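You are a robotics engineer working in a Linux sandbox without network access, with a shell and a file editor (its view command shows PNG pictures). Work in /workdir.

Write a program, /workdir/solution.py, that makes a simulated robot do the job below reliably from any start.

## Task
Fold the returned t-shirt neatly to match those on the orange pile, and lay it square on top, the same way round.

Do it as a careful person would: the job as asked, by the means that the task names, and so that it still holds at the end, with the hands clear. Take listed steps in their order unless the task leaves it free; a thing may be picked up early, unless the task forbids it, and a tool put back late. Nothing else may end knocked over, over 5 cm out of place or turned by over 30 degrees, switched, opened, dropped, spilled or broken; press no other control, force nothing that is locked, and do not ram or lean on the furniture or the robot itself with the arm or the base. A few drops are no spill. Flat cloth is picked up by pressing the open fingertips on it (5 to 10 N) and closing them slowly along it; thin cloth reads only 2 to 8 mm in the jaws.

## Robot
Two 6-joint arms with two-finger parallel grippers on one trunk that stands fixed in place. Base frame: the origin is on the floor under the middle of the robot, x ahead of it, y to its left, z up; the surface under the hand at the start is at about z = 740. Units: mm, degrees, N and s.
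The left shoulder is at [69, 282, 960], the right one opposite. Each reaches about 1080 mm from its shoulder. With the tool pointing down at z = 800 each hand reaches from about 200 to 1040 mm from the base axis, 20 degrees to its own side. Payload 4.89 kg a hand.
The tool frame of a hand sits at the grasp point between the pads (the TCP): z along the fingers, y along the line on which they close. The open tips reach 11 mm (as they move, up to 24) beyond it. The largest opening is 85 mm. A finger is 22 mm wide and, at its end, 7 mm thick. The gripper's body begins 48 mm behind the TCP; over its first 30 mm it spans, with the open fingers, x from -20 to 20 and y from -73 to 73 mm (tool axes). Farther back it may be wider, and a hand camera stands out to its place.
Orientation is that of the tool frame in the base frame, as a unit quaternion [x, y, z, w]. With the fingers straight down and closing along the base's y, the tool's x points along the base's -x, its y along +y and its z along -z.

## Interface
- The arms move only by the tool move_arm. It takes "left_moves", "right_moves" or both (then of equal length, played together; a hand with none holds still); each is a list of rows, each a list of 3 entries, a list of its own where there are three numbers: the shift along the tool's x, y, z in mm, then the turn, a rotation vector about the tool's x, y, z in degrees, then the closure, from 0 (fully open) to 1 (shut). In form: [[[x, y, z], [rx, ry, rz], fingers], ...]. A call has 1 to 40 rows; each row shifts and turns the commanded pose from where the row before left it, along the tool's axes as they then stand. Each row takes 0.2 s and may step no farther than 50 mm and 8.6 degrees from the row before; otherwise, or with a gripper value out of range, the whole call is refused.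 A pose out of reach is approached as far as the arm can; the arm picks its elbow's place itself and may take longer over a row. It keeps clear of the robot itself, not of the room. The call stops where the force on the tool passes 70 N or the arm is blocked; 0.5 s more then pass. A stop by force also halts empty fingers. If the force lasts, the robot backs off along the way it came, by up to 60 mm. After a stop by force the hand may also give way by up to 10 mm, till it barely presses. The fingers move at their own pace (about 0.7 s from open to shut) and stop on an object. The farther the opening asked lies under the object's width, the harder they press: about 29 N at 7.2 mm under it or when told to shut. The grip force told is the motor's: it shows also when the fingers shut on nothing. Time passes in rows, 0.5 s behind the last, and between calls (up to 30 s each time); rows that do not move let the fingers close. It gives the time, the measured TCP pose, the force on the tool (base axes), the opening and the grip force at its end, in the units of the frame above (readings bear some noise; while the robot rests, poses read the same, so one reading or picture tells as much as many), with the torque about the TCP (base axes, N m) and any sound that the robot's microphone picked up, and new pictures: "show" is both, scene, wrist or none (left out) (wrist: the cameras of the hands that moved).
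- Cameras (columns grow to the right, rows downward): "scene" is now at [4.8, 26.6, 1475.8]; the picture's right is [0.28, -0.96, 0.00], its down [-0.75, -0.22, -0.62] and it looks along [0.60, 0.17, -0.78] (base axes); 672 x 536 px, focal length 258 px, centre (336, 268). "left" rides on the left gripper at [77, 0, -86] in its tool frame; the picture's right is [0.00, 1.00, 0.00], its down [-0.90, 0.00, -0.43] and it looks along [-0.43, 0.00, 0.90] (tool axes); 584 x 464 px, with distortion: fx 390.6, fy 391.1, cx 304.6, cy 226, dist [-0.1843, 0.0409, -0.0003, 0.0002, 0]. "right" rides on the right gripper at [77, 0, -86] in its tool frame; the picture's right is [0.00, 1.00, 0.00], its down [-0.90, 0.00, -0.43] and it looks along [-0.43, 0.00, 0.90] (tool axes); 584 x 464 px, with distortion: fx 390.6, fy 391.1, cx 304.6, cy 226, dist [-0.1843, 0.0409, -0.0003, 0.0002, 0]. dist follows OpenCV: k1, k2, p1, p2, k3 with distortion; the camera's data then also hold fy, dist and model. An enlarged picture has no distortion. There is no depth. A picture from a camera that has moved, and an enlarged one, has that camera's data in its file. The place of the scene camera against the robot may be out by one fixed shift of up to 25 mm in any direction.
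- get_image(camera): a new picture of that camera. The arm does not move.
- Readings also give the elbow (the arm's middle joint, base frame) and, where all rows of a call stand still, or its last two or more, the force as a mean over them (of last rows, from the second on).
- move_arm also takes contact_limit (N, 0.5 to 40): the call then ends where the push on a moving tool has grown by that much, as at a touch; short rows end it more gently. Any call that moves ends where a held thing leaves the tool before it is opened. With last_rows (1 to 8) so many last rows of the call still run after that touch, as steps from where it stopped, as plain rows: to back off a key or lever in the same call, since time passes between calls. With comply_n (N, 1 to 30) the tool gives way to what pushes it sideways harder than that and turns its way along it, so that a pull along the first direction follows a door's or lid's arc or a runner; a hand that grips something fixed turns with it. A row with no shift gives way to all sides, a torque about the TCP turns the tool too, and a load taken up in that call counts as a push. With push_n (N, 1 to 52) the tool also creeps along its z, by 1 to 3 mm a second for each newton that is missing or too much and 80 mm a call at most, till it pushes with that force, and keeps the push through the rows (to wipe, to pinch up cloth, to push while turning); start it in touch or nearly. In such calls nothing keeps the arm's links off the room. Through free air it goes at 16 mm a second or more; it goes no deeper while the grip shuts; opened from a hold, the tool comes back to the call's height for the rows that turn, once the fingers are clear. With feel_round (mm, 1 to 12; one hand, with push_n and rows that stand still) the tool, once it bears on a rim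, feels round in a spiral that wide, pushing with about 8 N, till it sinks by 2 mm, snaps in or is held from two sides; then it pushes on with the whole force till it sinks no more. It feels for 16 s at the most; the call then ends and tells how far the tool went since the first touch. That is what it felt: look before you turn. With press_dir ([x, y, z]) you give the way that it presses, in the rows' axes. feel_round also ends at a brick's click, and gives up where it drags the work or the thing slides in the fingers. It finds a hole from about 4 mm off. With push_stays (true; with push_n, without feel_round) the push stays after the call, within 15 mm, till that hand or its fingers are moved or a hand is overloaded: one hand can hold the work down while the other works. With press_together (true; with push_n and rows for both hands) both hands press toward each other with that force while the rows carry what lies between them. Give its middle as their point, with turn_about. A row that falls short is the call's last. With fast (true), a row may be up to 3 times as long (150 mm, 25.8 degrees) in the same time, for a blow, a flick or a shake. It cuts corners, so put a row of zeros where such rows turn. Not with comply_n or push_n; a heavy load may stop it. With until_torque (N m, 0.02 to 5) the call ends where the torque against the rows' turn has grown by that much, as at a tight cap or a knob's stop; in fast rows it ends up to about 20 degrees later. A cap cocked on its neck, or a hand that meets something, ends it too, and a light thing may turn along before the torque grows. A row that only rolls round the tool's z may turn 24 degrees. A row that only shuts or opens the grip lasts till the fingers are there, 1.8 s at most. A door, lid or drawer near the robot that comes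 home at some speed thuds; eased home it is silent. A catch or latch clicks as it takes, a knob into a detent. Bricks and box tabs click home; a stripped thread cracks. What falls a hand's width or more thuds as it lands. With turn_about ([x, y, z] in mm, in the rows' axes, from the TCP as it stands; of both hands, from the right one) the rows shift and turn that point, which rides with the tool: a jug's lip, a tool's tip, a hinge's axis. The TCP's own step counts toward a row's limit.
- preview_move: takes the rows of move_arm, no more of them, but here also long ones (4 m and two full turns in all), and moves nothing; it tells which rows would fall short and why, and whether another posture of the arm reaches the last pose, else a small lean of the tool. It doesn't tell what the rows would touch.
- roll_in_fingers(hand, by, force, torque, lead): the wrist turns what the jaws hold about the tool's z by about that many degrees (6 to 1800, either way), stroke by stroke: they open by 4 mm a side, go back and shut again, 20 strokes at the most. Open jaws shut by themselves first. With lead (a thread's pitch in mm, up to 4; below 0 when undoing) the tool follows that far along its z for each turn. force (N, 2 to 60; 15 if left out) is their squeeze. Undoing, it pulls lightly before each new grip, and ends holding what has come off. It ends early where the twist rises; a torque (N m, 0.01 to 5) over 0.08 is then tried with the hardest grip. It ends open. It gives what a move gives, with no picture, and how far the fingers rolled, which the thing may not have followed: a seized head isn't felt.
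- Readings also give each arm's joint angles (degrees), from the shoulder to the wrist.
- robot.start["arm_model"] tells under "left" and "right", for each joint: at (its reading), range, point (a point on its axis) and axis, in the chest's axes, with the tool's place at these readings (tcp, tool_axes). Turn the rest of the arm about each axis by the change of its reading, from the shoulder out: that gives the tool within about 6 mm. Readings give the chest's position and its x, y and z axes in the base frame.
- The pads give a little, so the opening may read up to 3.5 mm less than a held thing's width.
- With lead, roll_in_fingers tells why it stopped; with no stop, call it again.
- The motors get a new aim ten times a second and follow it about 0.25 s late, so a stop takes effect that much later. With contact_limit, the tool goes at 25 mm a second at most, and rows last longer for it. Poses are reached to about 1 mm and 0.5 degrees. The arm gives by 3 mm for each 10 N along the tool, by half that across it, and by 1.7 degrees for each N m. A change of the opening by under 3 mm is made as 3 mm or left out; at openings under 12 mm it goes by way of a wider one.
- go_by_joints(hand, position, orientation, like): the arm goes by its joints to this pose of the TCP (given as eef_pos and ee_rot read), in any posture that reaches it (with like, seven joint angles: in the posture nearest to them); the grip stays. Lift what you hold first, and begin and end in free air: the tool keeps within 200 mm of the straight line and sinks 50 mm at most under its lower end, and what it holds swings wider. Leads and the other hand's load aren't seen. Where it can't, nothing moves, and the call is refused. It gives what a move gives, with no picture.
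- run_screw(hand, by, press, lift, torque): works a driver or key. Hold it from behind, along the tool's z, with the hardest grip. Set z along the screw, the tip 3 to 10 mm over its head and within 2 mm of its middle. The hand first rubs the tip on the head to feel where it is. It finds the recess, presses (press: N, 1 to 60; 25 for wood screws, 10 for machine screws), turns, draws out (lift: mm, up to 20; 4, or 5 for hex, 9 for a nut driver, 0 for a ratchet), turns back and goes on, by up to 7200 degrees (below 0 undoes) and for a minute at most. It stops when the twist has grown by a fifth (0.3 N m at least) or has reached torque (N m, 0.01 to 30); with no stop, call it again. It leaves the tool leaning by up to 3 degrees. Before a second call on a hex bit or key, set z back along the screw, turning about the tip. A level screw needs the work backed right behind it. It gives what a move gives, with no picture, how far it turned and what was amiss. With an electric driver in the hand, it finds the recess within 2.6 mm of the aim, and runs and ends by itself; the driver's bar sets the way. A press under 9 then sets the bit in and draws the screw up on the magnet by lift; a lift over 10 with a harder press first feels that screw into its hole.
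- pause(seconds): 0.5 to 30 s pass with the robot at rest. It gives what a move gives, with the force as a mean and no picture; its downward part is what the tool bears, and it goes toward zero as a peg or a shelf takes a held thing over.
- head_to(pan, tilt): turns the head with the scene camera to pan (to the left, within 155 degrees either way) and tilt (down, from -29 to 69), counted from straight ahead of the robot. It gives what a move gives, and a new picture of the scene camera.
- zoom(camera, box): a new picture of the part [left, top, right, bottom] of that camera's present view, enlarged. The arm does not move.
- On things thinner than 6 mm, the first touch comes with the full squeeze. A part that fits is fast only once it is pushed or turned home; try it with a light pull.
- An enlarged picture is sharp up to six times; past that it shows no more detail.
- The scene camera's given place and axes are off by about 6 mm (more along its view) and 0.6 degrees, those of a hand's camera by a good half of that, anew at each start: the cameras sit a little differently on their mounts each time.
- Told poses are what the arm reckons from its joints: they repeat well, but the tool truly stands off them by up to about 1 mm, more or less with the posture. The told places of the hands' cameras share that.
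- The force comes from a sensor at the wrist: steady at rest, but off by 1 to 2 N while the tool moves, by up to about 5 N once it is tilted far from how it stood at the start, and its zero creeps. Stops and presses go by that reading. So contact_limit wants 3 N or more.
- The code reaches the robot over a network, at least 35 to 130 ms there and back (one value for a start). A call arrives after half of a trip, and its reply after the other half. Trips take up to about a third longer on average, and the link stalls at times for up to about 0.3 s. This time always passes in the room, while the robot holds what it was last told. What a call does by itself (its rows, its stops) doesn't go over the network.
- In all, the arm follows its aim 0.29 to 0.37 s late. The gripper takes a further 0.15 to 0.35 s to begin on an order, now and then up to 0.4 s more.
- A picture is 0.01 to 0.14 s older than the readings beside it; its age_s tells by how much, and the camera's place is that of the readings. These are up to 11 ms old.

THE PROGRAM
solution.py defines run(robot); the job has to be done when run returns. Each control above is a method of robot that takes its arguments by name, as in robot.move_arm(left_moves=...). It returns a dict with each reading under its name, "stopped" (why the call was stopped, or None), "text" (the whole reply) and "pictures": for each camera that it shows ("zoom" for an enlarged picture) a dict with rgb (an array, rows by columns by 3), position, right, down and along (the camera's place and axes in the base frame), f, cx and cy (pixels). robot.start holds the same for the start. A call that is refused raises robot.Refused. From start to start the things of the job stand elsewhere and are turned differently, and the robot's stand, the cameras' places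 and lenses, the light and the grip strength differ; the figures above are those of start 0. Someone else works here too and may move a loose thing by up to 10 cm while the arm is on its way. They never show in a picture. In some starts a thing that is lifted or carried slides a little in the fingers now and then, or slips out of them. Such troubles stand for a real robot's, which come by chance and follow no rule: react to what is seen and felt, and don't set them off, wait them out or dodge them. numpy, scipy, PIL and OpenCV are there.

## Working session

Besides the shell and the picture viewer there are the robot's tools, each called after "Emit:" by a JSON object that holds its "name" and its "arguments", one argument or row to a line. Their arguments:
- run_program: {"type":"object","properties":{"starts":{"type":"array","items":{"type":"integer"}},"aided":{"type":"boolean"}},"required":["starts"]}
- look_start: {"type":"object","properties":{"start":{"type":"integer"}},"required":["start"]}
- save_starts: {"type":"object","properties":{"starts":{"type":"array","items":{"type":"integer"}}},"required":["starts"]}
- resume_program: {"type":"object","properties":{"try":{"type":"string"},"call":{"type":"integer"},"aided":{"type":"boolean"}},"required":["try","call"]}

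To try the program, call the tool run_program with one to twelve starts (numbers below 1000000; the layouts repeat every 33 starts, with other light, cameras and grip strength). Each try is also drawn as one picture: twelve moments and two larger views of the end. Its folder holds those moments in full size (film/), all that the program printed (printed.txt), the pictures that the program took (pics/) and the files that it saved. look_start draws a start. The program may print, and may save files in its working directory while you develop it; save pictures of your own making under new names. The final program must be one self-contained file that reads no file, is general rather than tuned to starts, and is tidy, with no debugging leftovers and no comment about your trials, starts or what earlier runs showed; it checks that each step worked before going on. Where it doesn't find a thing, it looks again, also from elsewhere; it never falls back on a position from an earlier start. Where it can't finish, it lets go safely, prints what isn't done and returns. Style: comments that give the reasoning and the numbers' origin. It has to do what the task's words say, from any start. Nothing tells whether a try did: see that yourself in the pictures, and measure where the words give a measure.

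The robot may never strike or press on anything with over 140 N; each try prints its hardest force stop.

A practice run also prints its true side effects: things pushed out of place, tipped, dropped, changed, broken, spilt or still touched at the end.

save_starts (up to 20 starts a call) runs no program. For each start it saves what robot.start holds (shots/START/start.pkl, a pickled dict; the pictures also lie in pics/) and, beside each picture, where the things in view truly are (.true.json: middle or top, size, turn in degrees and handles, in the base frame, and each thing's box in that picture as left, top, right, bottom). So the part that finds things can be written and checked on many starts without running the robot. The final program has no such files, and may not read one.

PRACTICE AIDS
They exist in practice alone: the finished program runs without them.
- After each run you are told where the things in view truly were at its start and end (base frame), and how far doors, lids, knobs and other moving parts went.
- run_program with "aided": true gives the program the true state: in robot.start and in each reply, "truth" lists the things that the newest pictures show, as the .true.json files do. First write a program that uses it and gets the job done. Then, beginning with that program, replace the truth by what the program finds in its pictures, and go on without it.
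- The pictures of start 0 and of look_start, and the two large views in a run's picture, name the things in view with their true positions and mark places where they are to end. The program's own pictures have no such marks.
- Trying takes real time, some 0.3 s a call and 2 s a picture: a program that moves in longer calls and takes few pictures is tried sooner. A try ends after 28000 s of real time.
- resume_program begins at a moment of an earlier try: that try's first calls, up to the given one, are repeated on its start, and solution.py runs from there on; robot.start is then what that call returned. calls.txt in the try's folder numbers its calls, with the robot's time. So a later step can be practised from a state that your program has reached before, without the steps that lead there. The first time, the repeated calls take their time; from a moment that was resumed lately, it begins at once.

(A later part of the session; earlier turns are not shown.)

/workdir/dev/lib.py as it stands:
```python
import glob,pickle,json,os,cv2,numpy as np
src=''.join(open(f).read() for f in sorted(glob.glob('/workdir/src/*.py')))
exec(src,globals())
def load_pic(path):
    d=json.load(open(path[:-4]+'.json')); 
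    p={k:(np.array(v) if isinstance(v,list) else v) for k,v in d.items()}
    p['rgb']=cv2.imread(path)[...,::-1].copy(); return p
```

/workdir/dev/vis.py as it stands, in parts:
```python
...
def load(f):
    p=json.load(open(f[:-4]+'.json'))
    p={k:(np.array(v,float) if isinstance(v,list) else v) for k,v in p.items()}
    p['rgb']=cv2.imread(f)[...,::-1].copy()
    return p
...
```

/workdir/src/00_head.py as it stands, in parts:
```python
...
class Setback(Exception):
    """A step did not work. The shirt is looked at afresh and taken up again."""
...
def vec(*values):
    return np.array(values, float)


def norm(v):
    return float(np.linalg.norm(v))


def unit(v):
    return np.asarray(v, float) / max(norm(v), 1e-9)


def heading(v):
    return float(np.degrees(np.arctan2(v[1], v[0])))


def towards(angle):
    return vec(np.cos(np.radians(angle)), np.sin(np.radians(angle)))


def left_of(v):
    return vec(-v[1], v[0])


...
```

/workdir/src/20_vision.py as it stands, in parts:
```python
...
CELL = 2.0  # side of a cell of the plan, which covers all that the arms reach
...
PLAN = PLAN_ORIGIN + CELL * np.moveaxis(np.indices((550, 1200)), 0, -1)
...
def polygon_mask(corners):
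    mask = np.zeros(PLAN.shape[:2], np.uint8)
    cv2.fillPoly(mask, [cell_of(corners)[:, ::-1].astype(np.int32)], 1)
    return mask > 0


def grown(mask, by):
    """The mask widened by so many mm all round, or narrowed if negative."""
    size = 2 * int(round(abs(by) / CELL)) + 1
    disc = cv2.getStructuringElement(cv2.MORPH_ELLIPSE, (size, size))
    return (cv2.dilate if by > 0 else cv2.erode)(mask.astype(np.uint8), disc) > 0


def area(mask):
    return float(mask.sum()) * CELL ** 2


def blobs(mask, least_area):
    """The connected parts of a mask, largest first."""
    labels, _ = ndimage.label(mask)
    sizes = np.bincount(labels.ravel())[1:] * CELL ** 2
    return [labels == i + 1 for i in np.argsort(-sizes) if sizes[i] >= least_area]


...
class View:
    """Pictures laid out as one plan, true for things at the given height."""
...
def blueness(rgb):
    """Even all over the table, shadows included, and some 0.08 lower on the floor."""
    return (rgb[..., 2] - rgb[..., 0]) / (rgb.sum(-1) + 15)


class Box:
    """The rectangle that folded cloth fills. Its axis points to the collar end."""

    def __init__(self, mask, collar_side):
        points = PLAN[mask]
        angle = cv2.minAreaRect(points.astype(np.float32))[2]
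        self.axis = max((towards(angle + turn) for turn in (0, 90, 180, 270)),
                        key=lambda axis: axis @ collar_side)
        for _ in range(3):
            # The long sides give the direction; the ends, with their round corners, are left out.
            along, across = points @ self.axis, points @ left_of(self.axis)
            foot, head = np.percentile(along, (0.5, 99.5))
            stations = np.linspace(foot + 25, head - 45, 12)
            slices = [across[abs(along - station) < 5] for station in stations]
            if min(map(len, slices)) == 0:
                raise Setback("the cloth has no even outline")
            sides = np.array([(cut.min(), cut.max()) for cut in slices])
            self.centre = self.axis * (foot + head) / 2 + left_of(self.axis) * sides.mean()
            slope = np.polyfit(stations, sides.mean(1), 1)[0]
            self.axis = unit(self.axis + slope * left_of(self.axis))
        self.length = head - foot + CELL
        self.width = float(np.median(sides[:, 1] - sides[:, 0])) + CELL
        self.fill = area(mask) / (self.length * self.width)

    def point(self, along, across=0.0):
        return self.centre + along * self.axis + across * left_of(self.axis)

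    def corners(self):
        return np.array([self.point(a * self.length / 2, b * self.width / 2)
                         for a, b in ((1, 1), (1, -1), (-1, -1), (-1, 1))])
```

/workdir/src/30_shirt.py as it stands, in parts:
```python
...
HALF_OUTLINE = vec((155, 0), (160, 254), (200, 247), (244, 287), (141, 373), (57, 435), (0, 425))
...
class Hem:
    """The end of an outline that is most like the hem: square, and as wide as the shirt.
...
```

View /workdir/out/a.png

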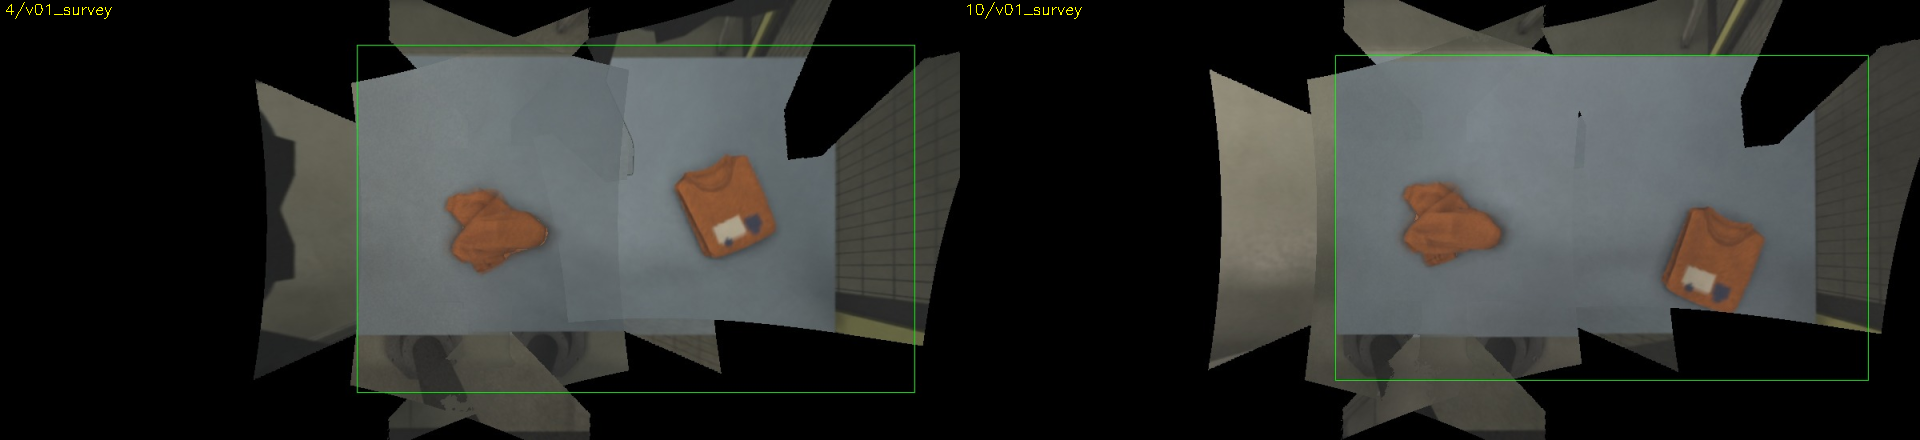

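```bash
cd /workdir; cat > dev/t3.py <<'P'
import sys; sys.path.insert(0,'dev')
from lib import *
out=[]
for d in sorted(glob.glob('runs/01[34]_start*')):
    fs=[f for f in sorted(glob.glob(d+'/pics/00[1-7]_*.png')) if 'scene' not in f][:3]
    ref={}; tabs=[]; seens=[]; ims=[]
    for f in fs:
        p=load_pic(f); p['opening']=85; hand=f.split('_')[-1][:-4]
        v=View([p],0); rgb=cv2.GaussianBlur(v.rgb,(0,0),1.0)
        ar=grown(v.cloth,50)&~grown(v.cloth,20)&v.seen
        if hand not in ref and ar.any(): ref[hand]=np.median(rgb[ar],0)
        r=ref[hand]
        t=(blueness(rgb)>blueness(r)-0.04)&(rgb.sum(-1)>0.62*r.sum())
        tabs.append(v.seen&(t|grown(v.cloth,15))); seens.append(v.seen)
    table=np.any(tabs,0)
    top=max(blobs(grown(grown(table,-16),16),1e4),key=area)
    P=PLAN[top]
    (n,r_),(f_,l)=np.percentile(P,(0.2,99.8),axis=0)
    print(d[5:],n,f_,l,r_,f_-n,l-r_,[round(float(blueness(x)),3) for x in ref.values()],[int(x.sum()) for x in ref.values()])
    im=(np.any(seens,0)*60+table*80+top*100).astype(np.uint8)[::-3,::-3]
    out.append(im)
cv2.imwrite('out/a.png',np.vstack([np.hstack(out[i:i+4]) for i in range(0,24,4)]))
P
python3 dev/t3.py
```

```text
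013_start0 358.0 1068.0 414.0 -798.0 710.0 1212.0 [0.033, 0.046] [475, 353]
013_start1 514.0 1210.0 358.0 -840.0 696.0 1198.0 [0.029, 0.053] [371, 384]
013_start11 514.0 1208.0 310.0 -888.0 694.0 1198.0 [0.036, 0.04] [412, 354]
013_start12 338.0 1036.0 836.0 -358.0 698.0 1194.0 [0.043, 0.043] [378, 370]
013_start15 388.0 1088.0 682.0 -504.0 700.0 1186.0 [0.034, 0.034] [365, 378]
013_start16 264.0 960.0 454.0 -740.0 696.0 1194.0 [0.04, 0.02] [424, 445]
013_start19 312.0 1008.0 258.0 -934.0 696.0 1192.0 [0.035, 0.06] [392, 431]
013_start24 364.0 1056.0 364.0 -838.0 692.0 1202.0 [0.066, 0.054] [367, 342]
013_start3 308.0 1012.0 110.0 -1086.0 704.0 1196.0 [0.043, 0.03] [382, 386]
013_start32 508.0 1212.0 416.0 -778.0 704.0 1194.0 [0.075, 0.049] [297, 417]
013_start7 358.0 1060.0 408.0 -776.0 702.0 1184.0 [0.09, 0.067] [383, 317]
013_start9 312.0 1010.0 108.0 -1084.0 698.0 1192.0 [0.066, 0.083] [392, 410]
014_start0 358.0 1068.0 414.0 -796.0 710.0 1210.0 [0.033, 0.046] [475, 352]
014_start1 514.0 1210.0 358.0 -840.0 696.0 1198.0 [0.029, 0.053] [372, 383]
014_start10 410.0 1110.0 260.0 -936.0 700.0 1196.0 [0.031, 0.027] [326, 358]
014_start12 338.0 1036.0 836.0 -358.0 698.0 1194.0 [0.043, 0.043] [378, 371]
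014_start14 456.0 1158.0 252.0 -930.0 702.0 1182.0 [0.048, 0.033] [382, 391]
014_start17 312.0 1010.0 314.0 -880.0 698.0 1194.0 [0.04, 0.053] [336, 398]
014_start2 508.0 1220.0 420.0 -790.0 712.0 1210.0 [0.077, 0.058] [429, 343]
014_start22 460.0 1158.0 210.0 -980.0 698.0 1190.0 [0.03, 0.057] [368, 389]
014_start27 370.0 1060.0 298.0 -894.0 690.0 1192.0 [0.068, 0.054] [397, 360]
014_start30 462.0 1162.0 360.0 -842.0 700.0 1202.0 [0.027, 0.038] [335, 387]
014_start4 414.0 1106.0 304.0 -888.0 692.0 1192.0 [0.017, 0.03] [343, 326]
014_start9 312.0 1010.0 108.0 -1086.0 698.0 1194.0 [0.066, 0.083] [392, 412]
```

View /workdir/out/a.png

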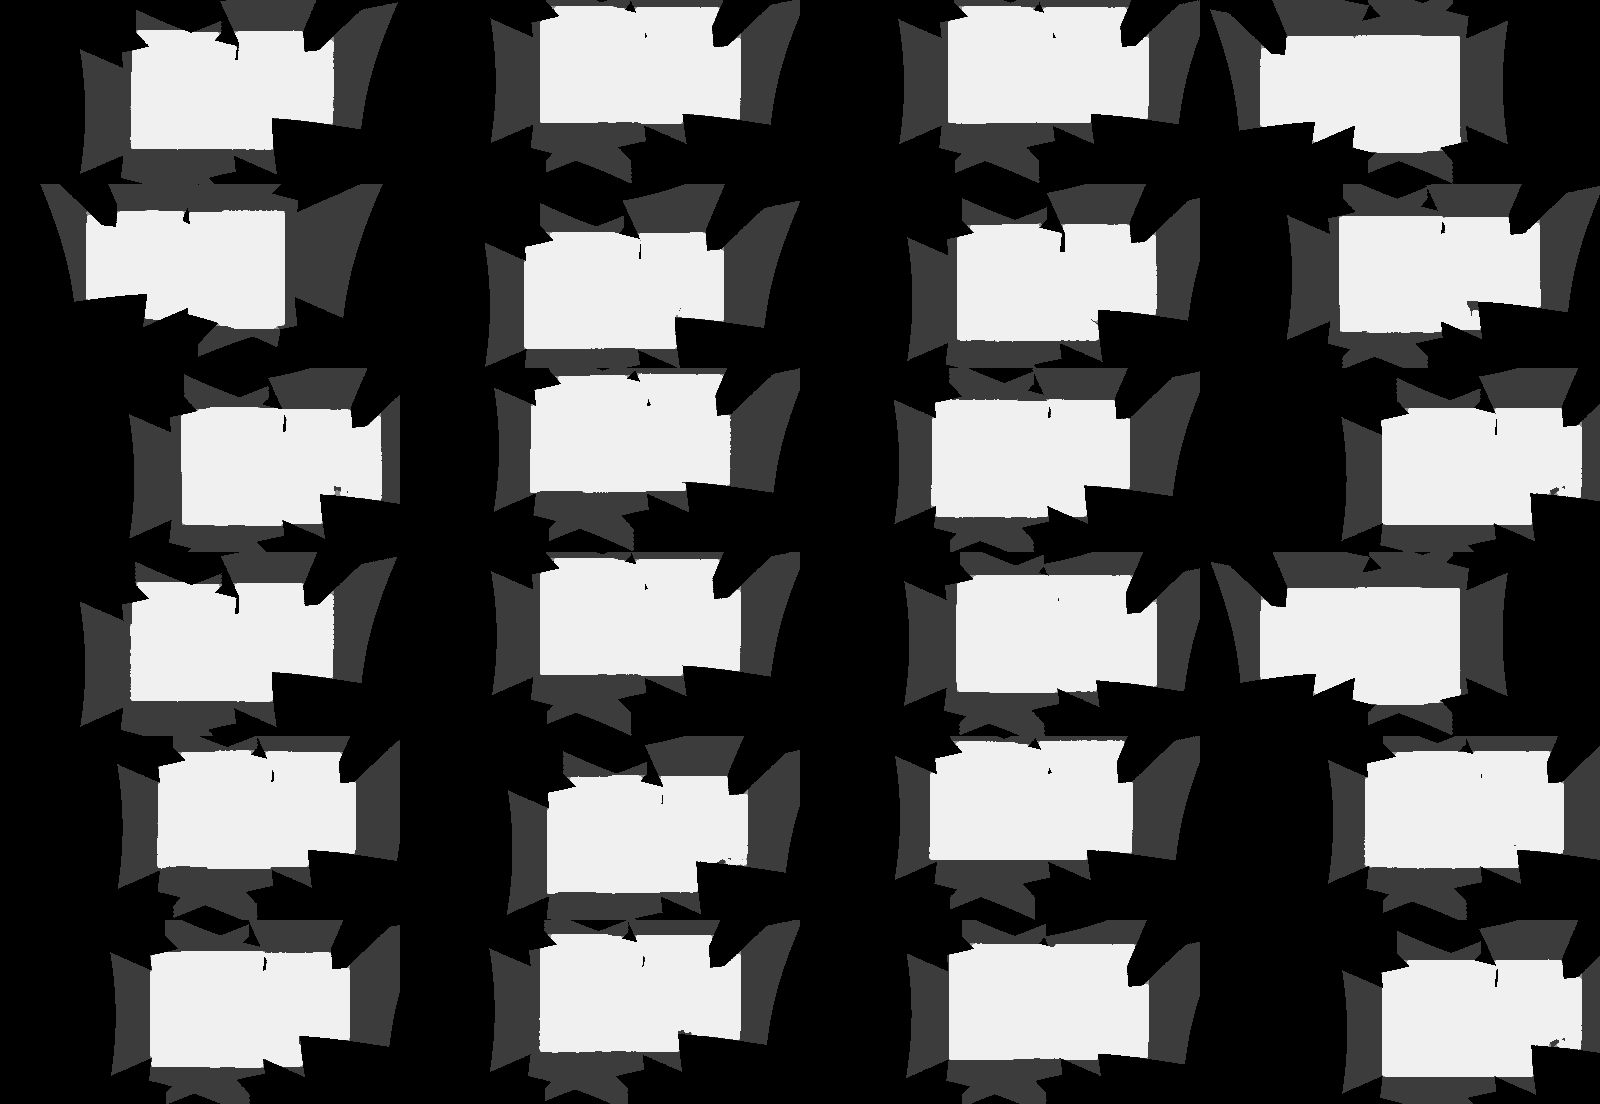

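```bash
cd /workdir; grep -n "def flip" -A22 dev/base.py; head -5 runs/014_start0/calls.txt | cut -c1-200; grep -h "moved?" runs/014*/calls_log.txt | awk '{print $3+$5}' | sort -n | tail -5 | tr '\n' ' '; grep -h "print area" runs/014*/log.txt | awk '{print $3}' | sort -n | tr '\n' ' '
```

```text
116:def flip(a, spots, ends, height=0.6, lean=30, n=10, end_h=10):
117-    paths = {}
118-    for h, (xy, R) in spots.items():
119-        xy = np.array(xy); e = np.array(ends[h]); D = np.linalg.norm(e - xy)
120-        paths[h] = []
121-        for t in np.arange(1, n + 1) / n:
122-            s = (1 - np.cos(np.pi * t)) / 2
123-            S = tilt(R, xy - e, lean * t)
124-            paths[h].append((tcp(xy + (e - xy) * s, 4 + (end_h - 4) * t + height * D / 2 * np.sin(np.pi * t), S), S, 1.0))
125-    a.play(paths); a.say("flipped")
126-def release(a, hands, w=30, back=None):
127-    a.go(**{h: (None, None, 1 - w / 85) for h in hands}, wait=2)
128-    a.go(**{h: (a.pos[h] - a.rot[h].apply([0, 0, 70]),) for h in hands}, step=30)
1 3.4 s move_arm
2 3.5 s get_image
3 3.7 s get_image
4 8.0 s move_arm
5 8.1 s get_image
8 20 24 24 200 0.0 0.0 0.0 0.0 0.0 0.0 0.0 0.0 4432.0 4488.0 4516.0 4528.0 4532.0 4620.0 4664.0 4744.0 4744.0 4776.0 4784.0 4876.0 4892.0 4896.0 4916.0 4920.0 4924.0 4944.0 4988.0 5004.0 5012.0 5028.0 5036.0 5040.0 5040.0 5044.0 5072.0 5072.0 5076.0 5092.0 5112.0 5124.0 5160.0 5164.0 5176.0 5184.0 5204.0 5236.0 5260.0 5364.0 5376.0 5408.0 5464.0 5584.0 
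```

```bash
cd /workdir; python3 - <<'P'
import re
s=open('src/20_vision.py').read()
i=s.index('class Box:')
s=s[:i]+'''class Box:
    """The rectangle that cloth fills, with its axis from the foot end to the collar end.

    The axis is refined from a first guess along the two sides, up to straight mm from the foot.
    """

    def __init__(self, mask, axis, straight=np.inf):
        points = PLAN[mask]
        self.axis = axis
        for _ in range(4):
            along, across = points @ self.axis, points @ left_of(self.axis)
            foot, head = np.percentile(along, (0.15, 99.85))
            # The ends, with their round corners, are left out.
            stations = np.linspace(foot + 25, min(head - 45, foot + straight), 12)
            slices = [across[abs(along - station) < 5] for station in stations]
            if min(map(len, slices)) == 0:
                raise Setback("the cloth has no even outline")
            sides = np.array([(cut.min(), cut.max()) for cut in slices])
            self.foot = self.axis * foot + left_of(self.axis) * sides.mean()
            slope = np.polyfit(stations, sides.mean(1), 1)[0]
            self.axis = unit(self.axis + slope * left_of(self.axis))
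        self.length = head - foot + CELL
        self.width = float(np.mean(sides[:, 1] - sides[:, 0])) + CELL
        self.centre = self.point(0, self.length / 2)
        self.fill = area(mask) / (self.length * self.width)

    @classmethod
    def around(cls, mask, collar_side):
        """The box of a folded shirt that may lie at any angle."""
        angle = cv2.minAreaRect(PLAN[mask].astype(np.float32))[2]
        return cls(mask, max((towards(angle + turn) for turn in (0, 90, 180, 270)),
                             key=lambda axis: axis @ collar_side))

    def point(self, across, up):
        """The place so far to the left of the axis and up from the foot."""
        return self.foot + across * left_of(self.axis) + up * self.axis

    def local(self, places):
        """The reverse of point."""
        return (places - self.foot) @ left_of(self.axis), (places - self.foot) @ self.axis

    def corners(self):
        return np.array([self.point(side * self.width / 2, end * self.length)
                         for side, end in ((1, 1), (-1, 1), (-1, 0), (1, 0))])

    def overhang(self, mask):
        """How far the cloth of a mask sticks out over the rectangle."""
        across, up = self.local(PLAN[mask])
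        return max(abs(across).max() - self.width / 2, -up.min(), up.max() - self.length)
'''
open('src/20_vision.py','w').write(s)
P
cat > dev/t4.py <<'P'
import sys; sys.path.insert(0,'dev')
from lib import *
BODY=vec((155,0),(157,254),(141,373),(57,435),(0,425))
def outline(b,half): return polygon_mask([b.point(s*u,v) for s in (1,-1) for u,v in half[::s]])
for f in sorted(glob.glob('runs/014_start*/v*flat*.pkl')):
    d=pickle.load(open(f,'rb')); v=View(d['pictures'],3)
    cloth=min(blobs(v.cloth,30000),key=lambda b:norm(PLAN[b].mean(0)-d['centre']))
    h=Hem(cloth)
    if h.up[0]<0: continue
    b=Box(cloth,h.up,215)
    u,w=b.local(PLAN[cloth])
    neck=u[w>b.length-22]
    print(f[9:-4].ljust(22),'sq %.2f dir %5.1f L %.0f W %.0f'%(h.squareness,heading(b.axis),b.length,b.width),'miss %5.0f out %5.0f'%(area(grown(outline(b,BODY),-10)&~cloth),area(cloth&~grown(outline(b,HALF_OUTLINE),20))),'neck %.0f'%((neck.min()+neck.max())/2),'tips %.0f@%.0f %.0f@%.0f'%(u.max(),w[u>u.max()-4].mean(),u.min(),w[u<u.min()+4].mean()), 'foot',b.foot.round())
P
python3 dev/t4.py
```

```text
start1/v09_flatA       sq 1.02 dir   1.1 L 422 W 322 miss   360 out   432 neck 9 tips 197@354 -239@329 foot [541.  -5.]
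start1/v12_flatB       sq 1.02 dir  -1.8 L 421 W 320 miss   588 out   416 neck 8 tips 200@352 -237@328 foot [538.   5.]
start1/v15_flatC       sq 1.02 dir  -2.3 L 418 W 319 miss  1036 out    12 neck 7 tips 200@346 -184@261 foot [542.   2.]
start1/v23_flatA       sq 1.02 dir  -3.3 L 432 W 316 miss   792 out   356 neck -8 tips 197@354 -186@340 foot [537.   6.]
start1/v26_flatB       sq 1.01 dir  -4.6 L 425 W 316 miss  1184 out   708 neck -5 tips 197@344 -236@337 foot [536.   2.]
start1/v29_flatC       sq 1.02 dir  -3.3 L 420 W 317 miss  1048 out     0 neck -6 tips 197@342 -194@261 foot [538.   3.]
start10/v09_flatA      sq 1.02 dir   2.8 L 429 W 315 miss    60 out   884 neck 2 tips 181@366 -239@328 foot [416. -29.]
start10/v12_flatB      sq 1.02 dir   3.6 L 429 W 315 miss   144 out   856 neck 5 tips 189@362 -242@328 foot [413. -23.]
start10/v15_flatC      sq 1.02 dir   2.8 L 430 W 318 miss   132 out   316 neck 2 tips 190@361 -200@272 foot [413. -22.]
start10/v18_flatD      sq 1.01 dir   4.2 L 425 W 319 miss   456 out   620 neck 2 tips 190@357 -241@329 foot [412. -29.]
start14/v09_flatA      sq 1.01 dir   2.4 L 436 W 318 miss  1064 out  2084 neck 6 tips 238@342 -244@328 foot [474. -32.]
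start14/v12_flatB      sq 1.01 dir   5.6 L 435 W 310 miss  1064 out   624 neck 9 tips 189@360 -243@324 foot [470. -46.]
start14/v15_flatC      sq 1.01 dir   2.9 L 427 W 310 miss    92 out    28 neck 7 tips 189@305 -206@272 foot [484. -36.]
start14/v18_flatD      sq 1.01 dir   1.8 L 425 W 311 miss   500 out   148 neck 7 tips 194@341 -243@320 foot [477. -37.]
start17/v09_flatA      sq 1.02 dir   2.4 L 432 W 314 miss    24 out   596 neck 20 tips 185@371 -233@324 foot [414.  -0.]
start17/v12_flatB      sq 1.02 dir   0.3 L 426 W 316 miss   240 out   248 neck 23 tips 188@361 -208@294 foot [418.   2.]
start17/v15_flatC      sq 1.02 dir   0.4 L 426 W 316 miss   136 out   268 neck 21 tips 187@359 -201@285 foot [417.  -1.]
start17/v18_flatD      sq 1.02 dir  -0.1 L 428 W 317 miss   220 out   432 neck 18 tips 189@367 -231@327 foot [416.   4.]
start2/v09_flatA       sq 1.02 dir  -1.3 L 426 W 312 miss    80 out   380 neck 6 tips 202@344 -232@329 foot [537.  -0.]
start2/v12_flatB       sq 1.03 dir   1.0 L 427 W 313 miss    52 out   404 neck 6 tips 200@334 -236@334 foot [532.  -2.]
start2/v15_flatC       sq 1.02 dir   0.4 L 426 W 313 miss    52 out     0 neck 5 tips 200@331 -198@303 foot [534.   2.]
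start2/v23_flatA       sq 0.98 dir  -2.0 L 426 W 284 miss  3740 out   184 neck -14 tips 190@340 -215@341 foot [538.   4.]
start2/v26_flatB       sq 0.98 dir  -2.7 L 414 W 283 miss  5964 out     0 neck 9 tips 188@325 -172@321 foot [534.   1.]
start2/v29_flatC       sq 0.99 dir  -3.7 L 414 W 283 miss  6592 out     0 neck 17 tips 186@336 -152@184 foot [533.  -2.]
start22/v09_flatA      sq 1.02 dir   0.2 L 422 W 320 miss   396 out   728 neck 15 tips 244@326 -211@294 foot [484. -72.]
start22/v12_flatB      sq 1.03 dir   1.7 L 421 W 317 miss   704 out   400 neck 18 tips 203@350 -237@326 foot [486. -81.]
start22/v15_flatC      sq 1.02 dir   0.5 L 421 W 318 miss   472 out   140 neck 17 tips 202@350 -191@254 foot [481. -78.]
start22/v18_flatD      sq 1.02 dir   0.7 L 418 W 316 miss  1180 out    84 neck 18 tips 201@348 -198@261 foot [486. -78.]
start27/v09_flatA      sq 1.02 dir   1.6 L 424 W 323 miss    24 out  1056 neck 12 tips 246@325 -242@322 foot [417.   3.]
start27/v12_flatB      sq 1.02 dir  -0.0 L 420 W 322 miss   532 out   652 neck 10 tips 247@323 -237@319 foot [416.   3.]
start27/v15_flatC      sq 1.02 dir   0.4 L 419 W 320 miss   688 out    16 neck 11 tips 213@275 -199@258 foot [417.   1.]
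start27/v18_flatD      sq 1.02 dir   0.8 L 414 W 319 miss  1780 out    12 neck 12 tips 209@261 -244@312 foot [421.   3.]
start4/v15_flatA       sq 1.02 dir   0.9 L 414 W 310 miss  1752 out   172 neck 17 tips 244@313 -192@314 foot [423.  -5.]
start4/v18_flatB       sq 1.02 dir  -0.3 L 417 W 309 miss  1348 out     0 neck 16 tips 206@335 -191@259 foot [419.  -2.]
start4/v21_flatC       sq 1.02 dir   0.3 L 417 W 312 miss  1316 out     0 neck 18 tips 203@330 -187@266 foot [419.  -3.]
start4/v24_flatD       sq 1.02 dir  -0.1 L 416 W 312 miss  1064 out    16 neck 14 tips 197@343 -193@272 foot [418.  -1.]
start9/v15_flatA       sq 1.02 dir   0.6 L 428 W 315 miss     8 out   348 neck 12 tips 194@364 -225@310 foot [ 417. -188.]
start9/v18_flatB       sq 1.02 dir  -0.4 L 427 W 320 miss    20 out   740 neck 7 tips 195@364 -240@327 foot [ 411. -168.]
start9/v21_flatC       sq 1.02 dir  -0.1 L 426 W 319 miss    20 out   236 neck 3 tips 194@362 -196@260 foot [ 412. -176.]
start9/v24_flatD       sq 1.02 dir   0.2 L 428 W 319 miss     4 out   676 neck 11 tips 197@359 -239@331 foot [ 412. -176.]
```

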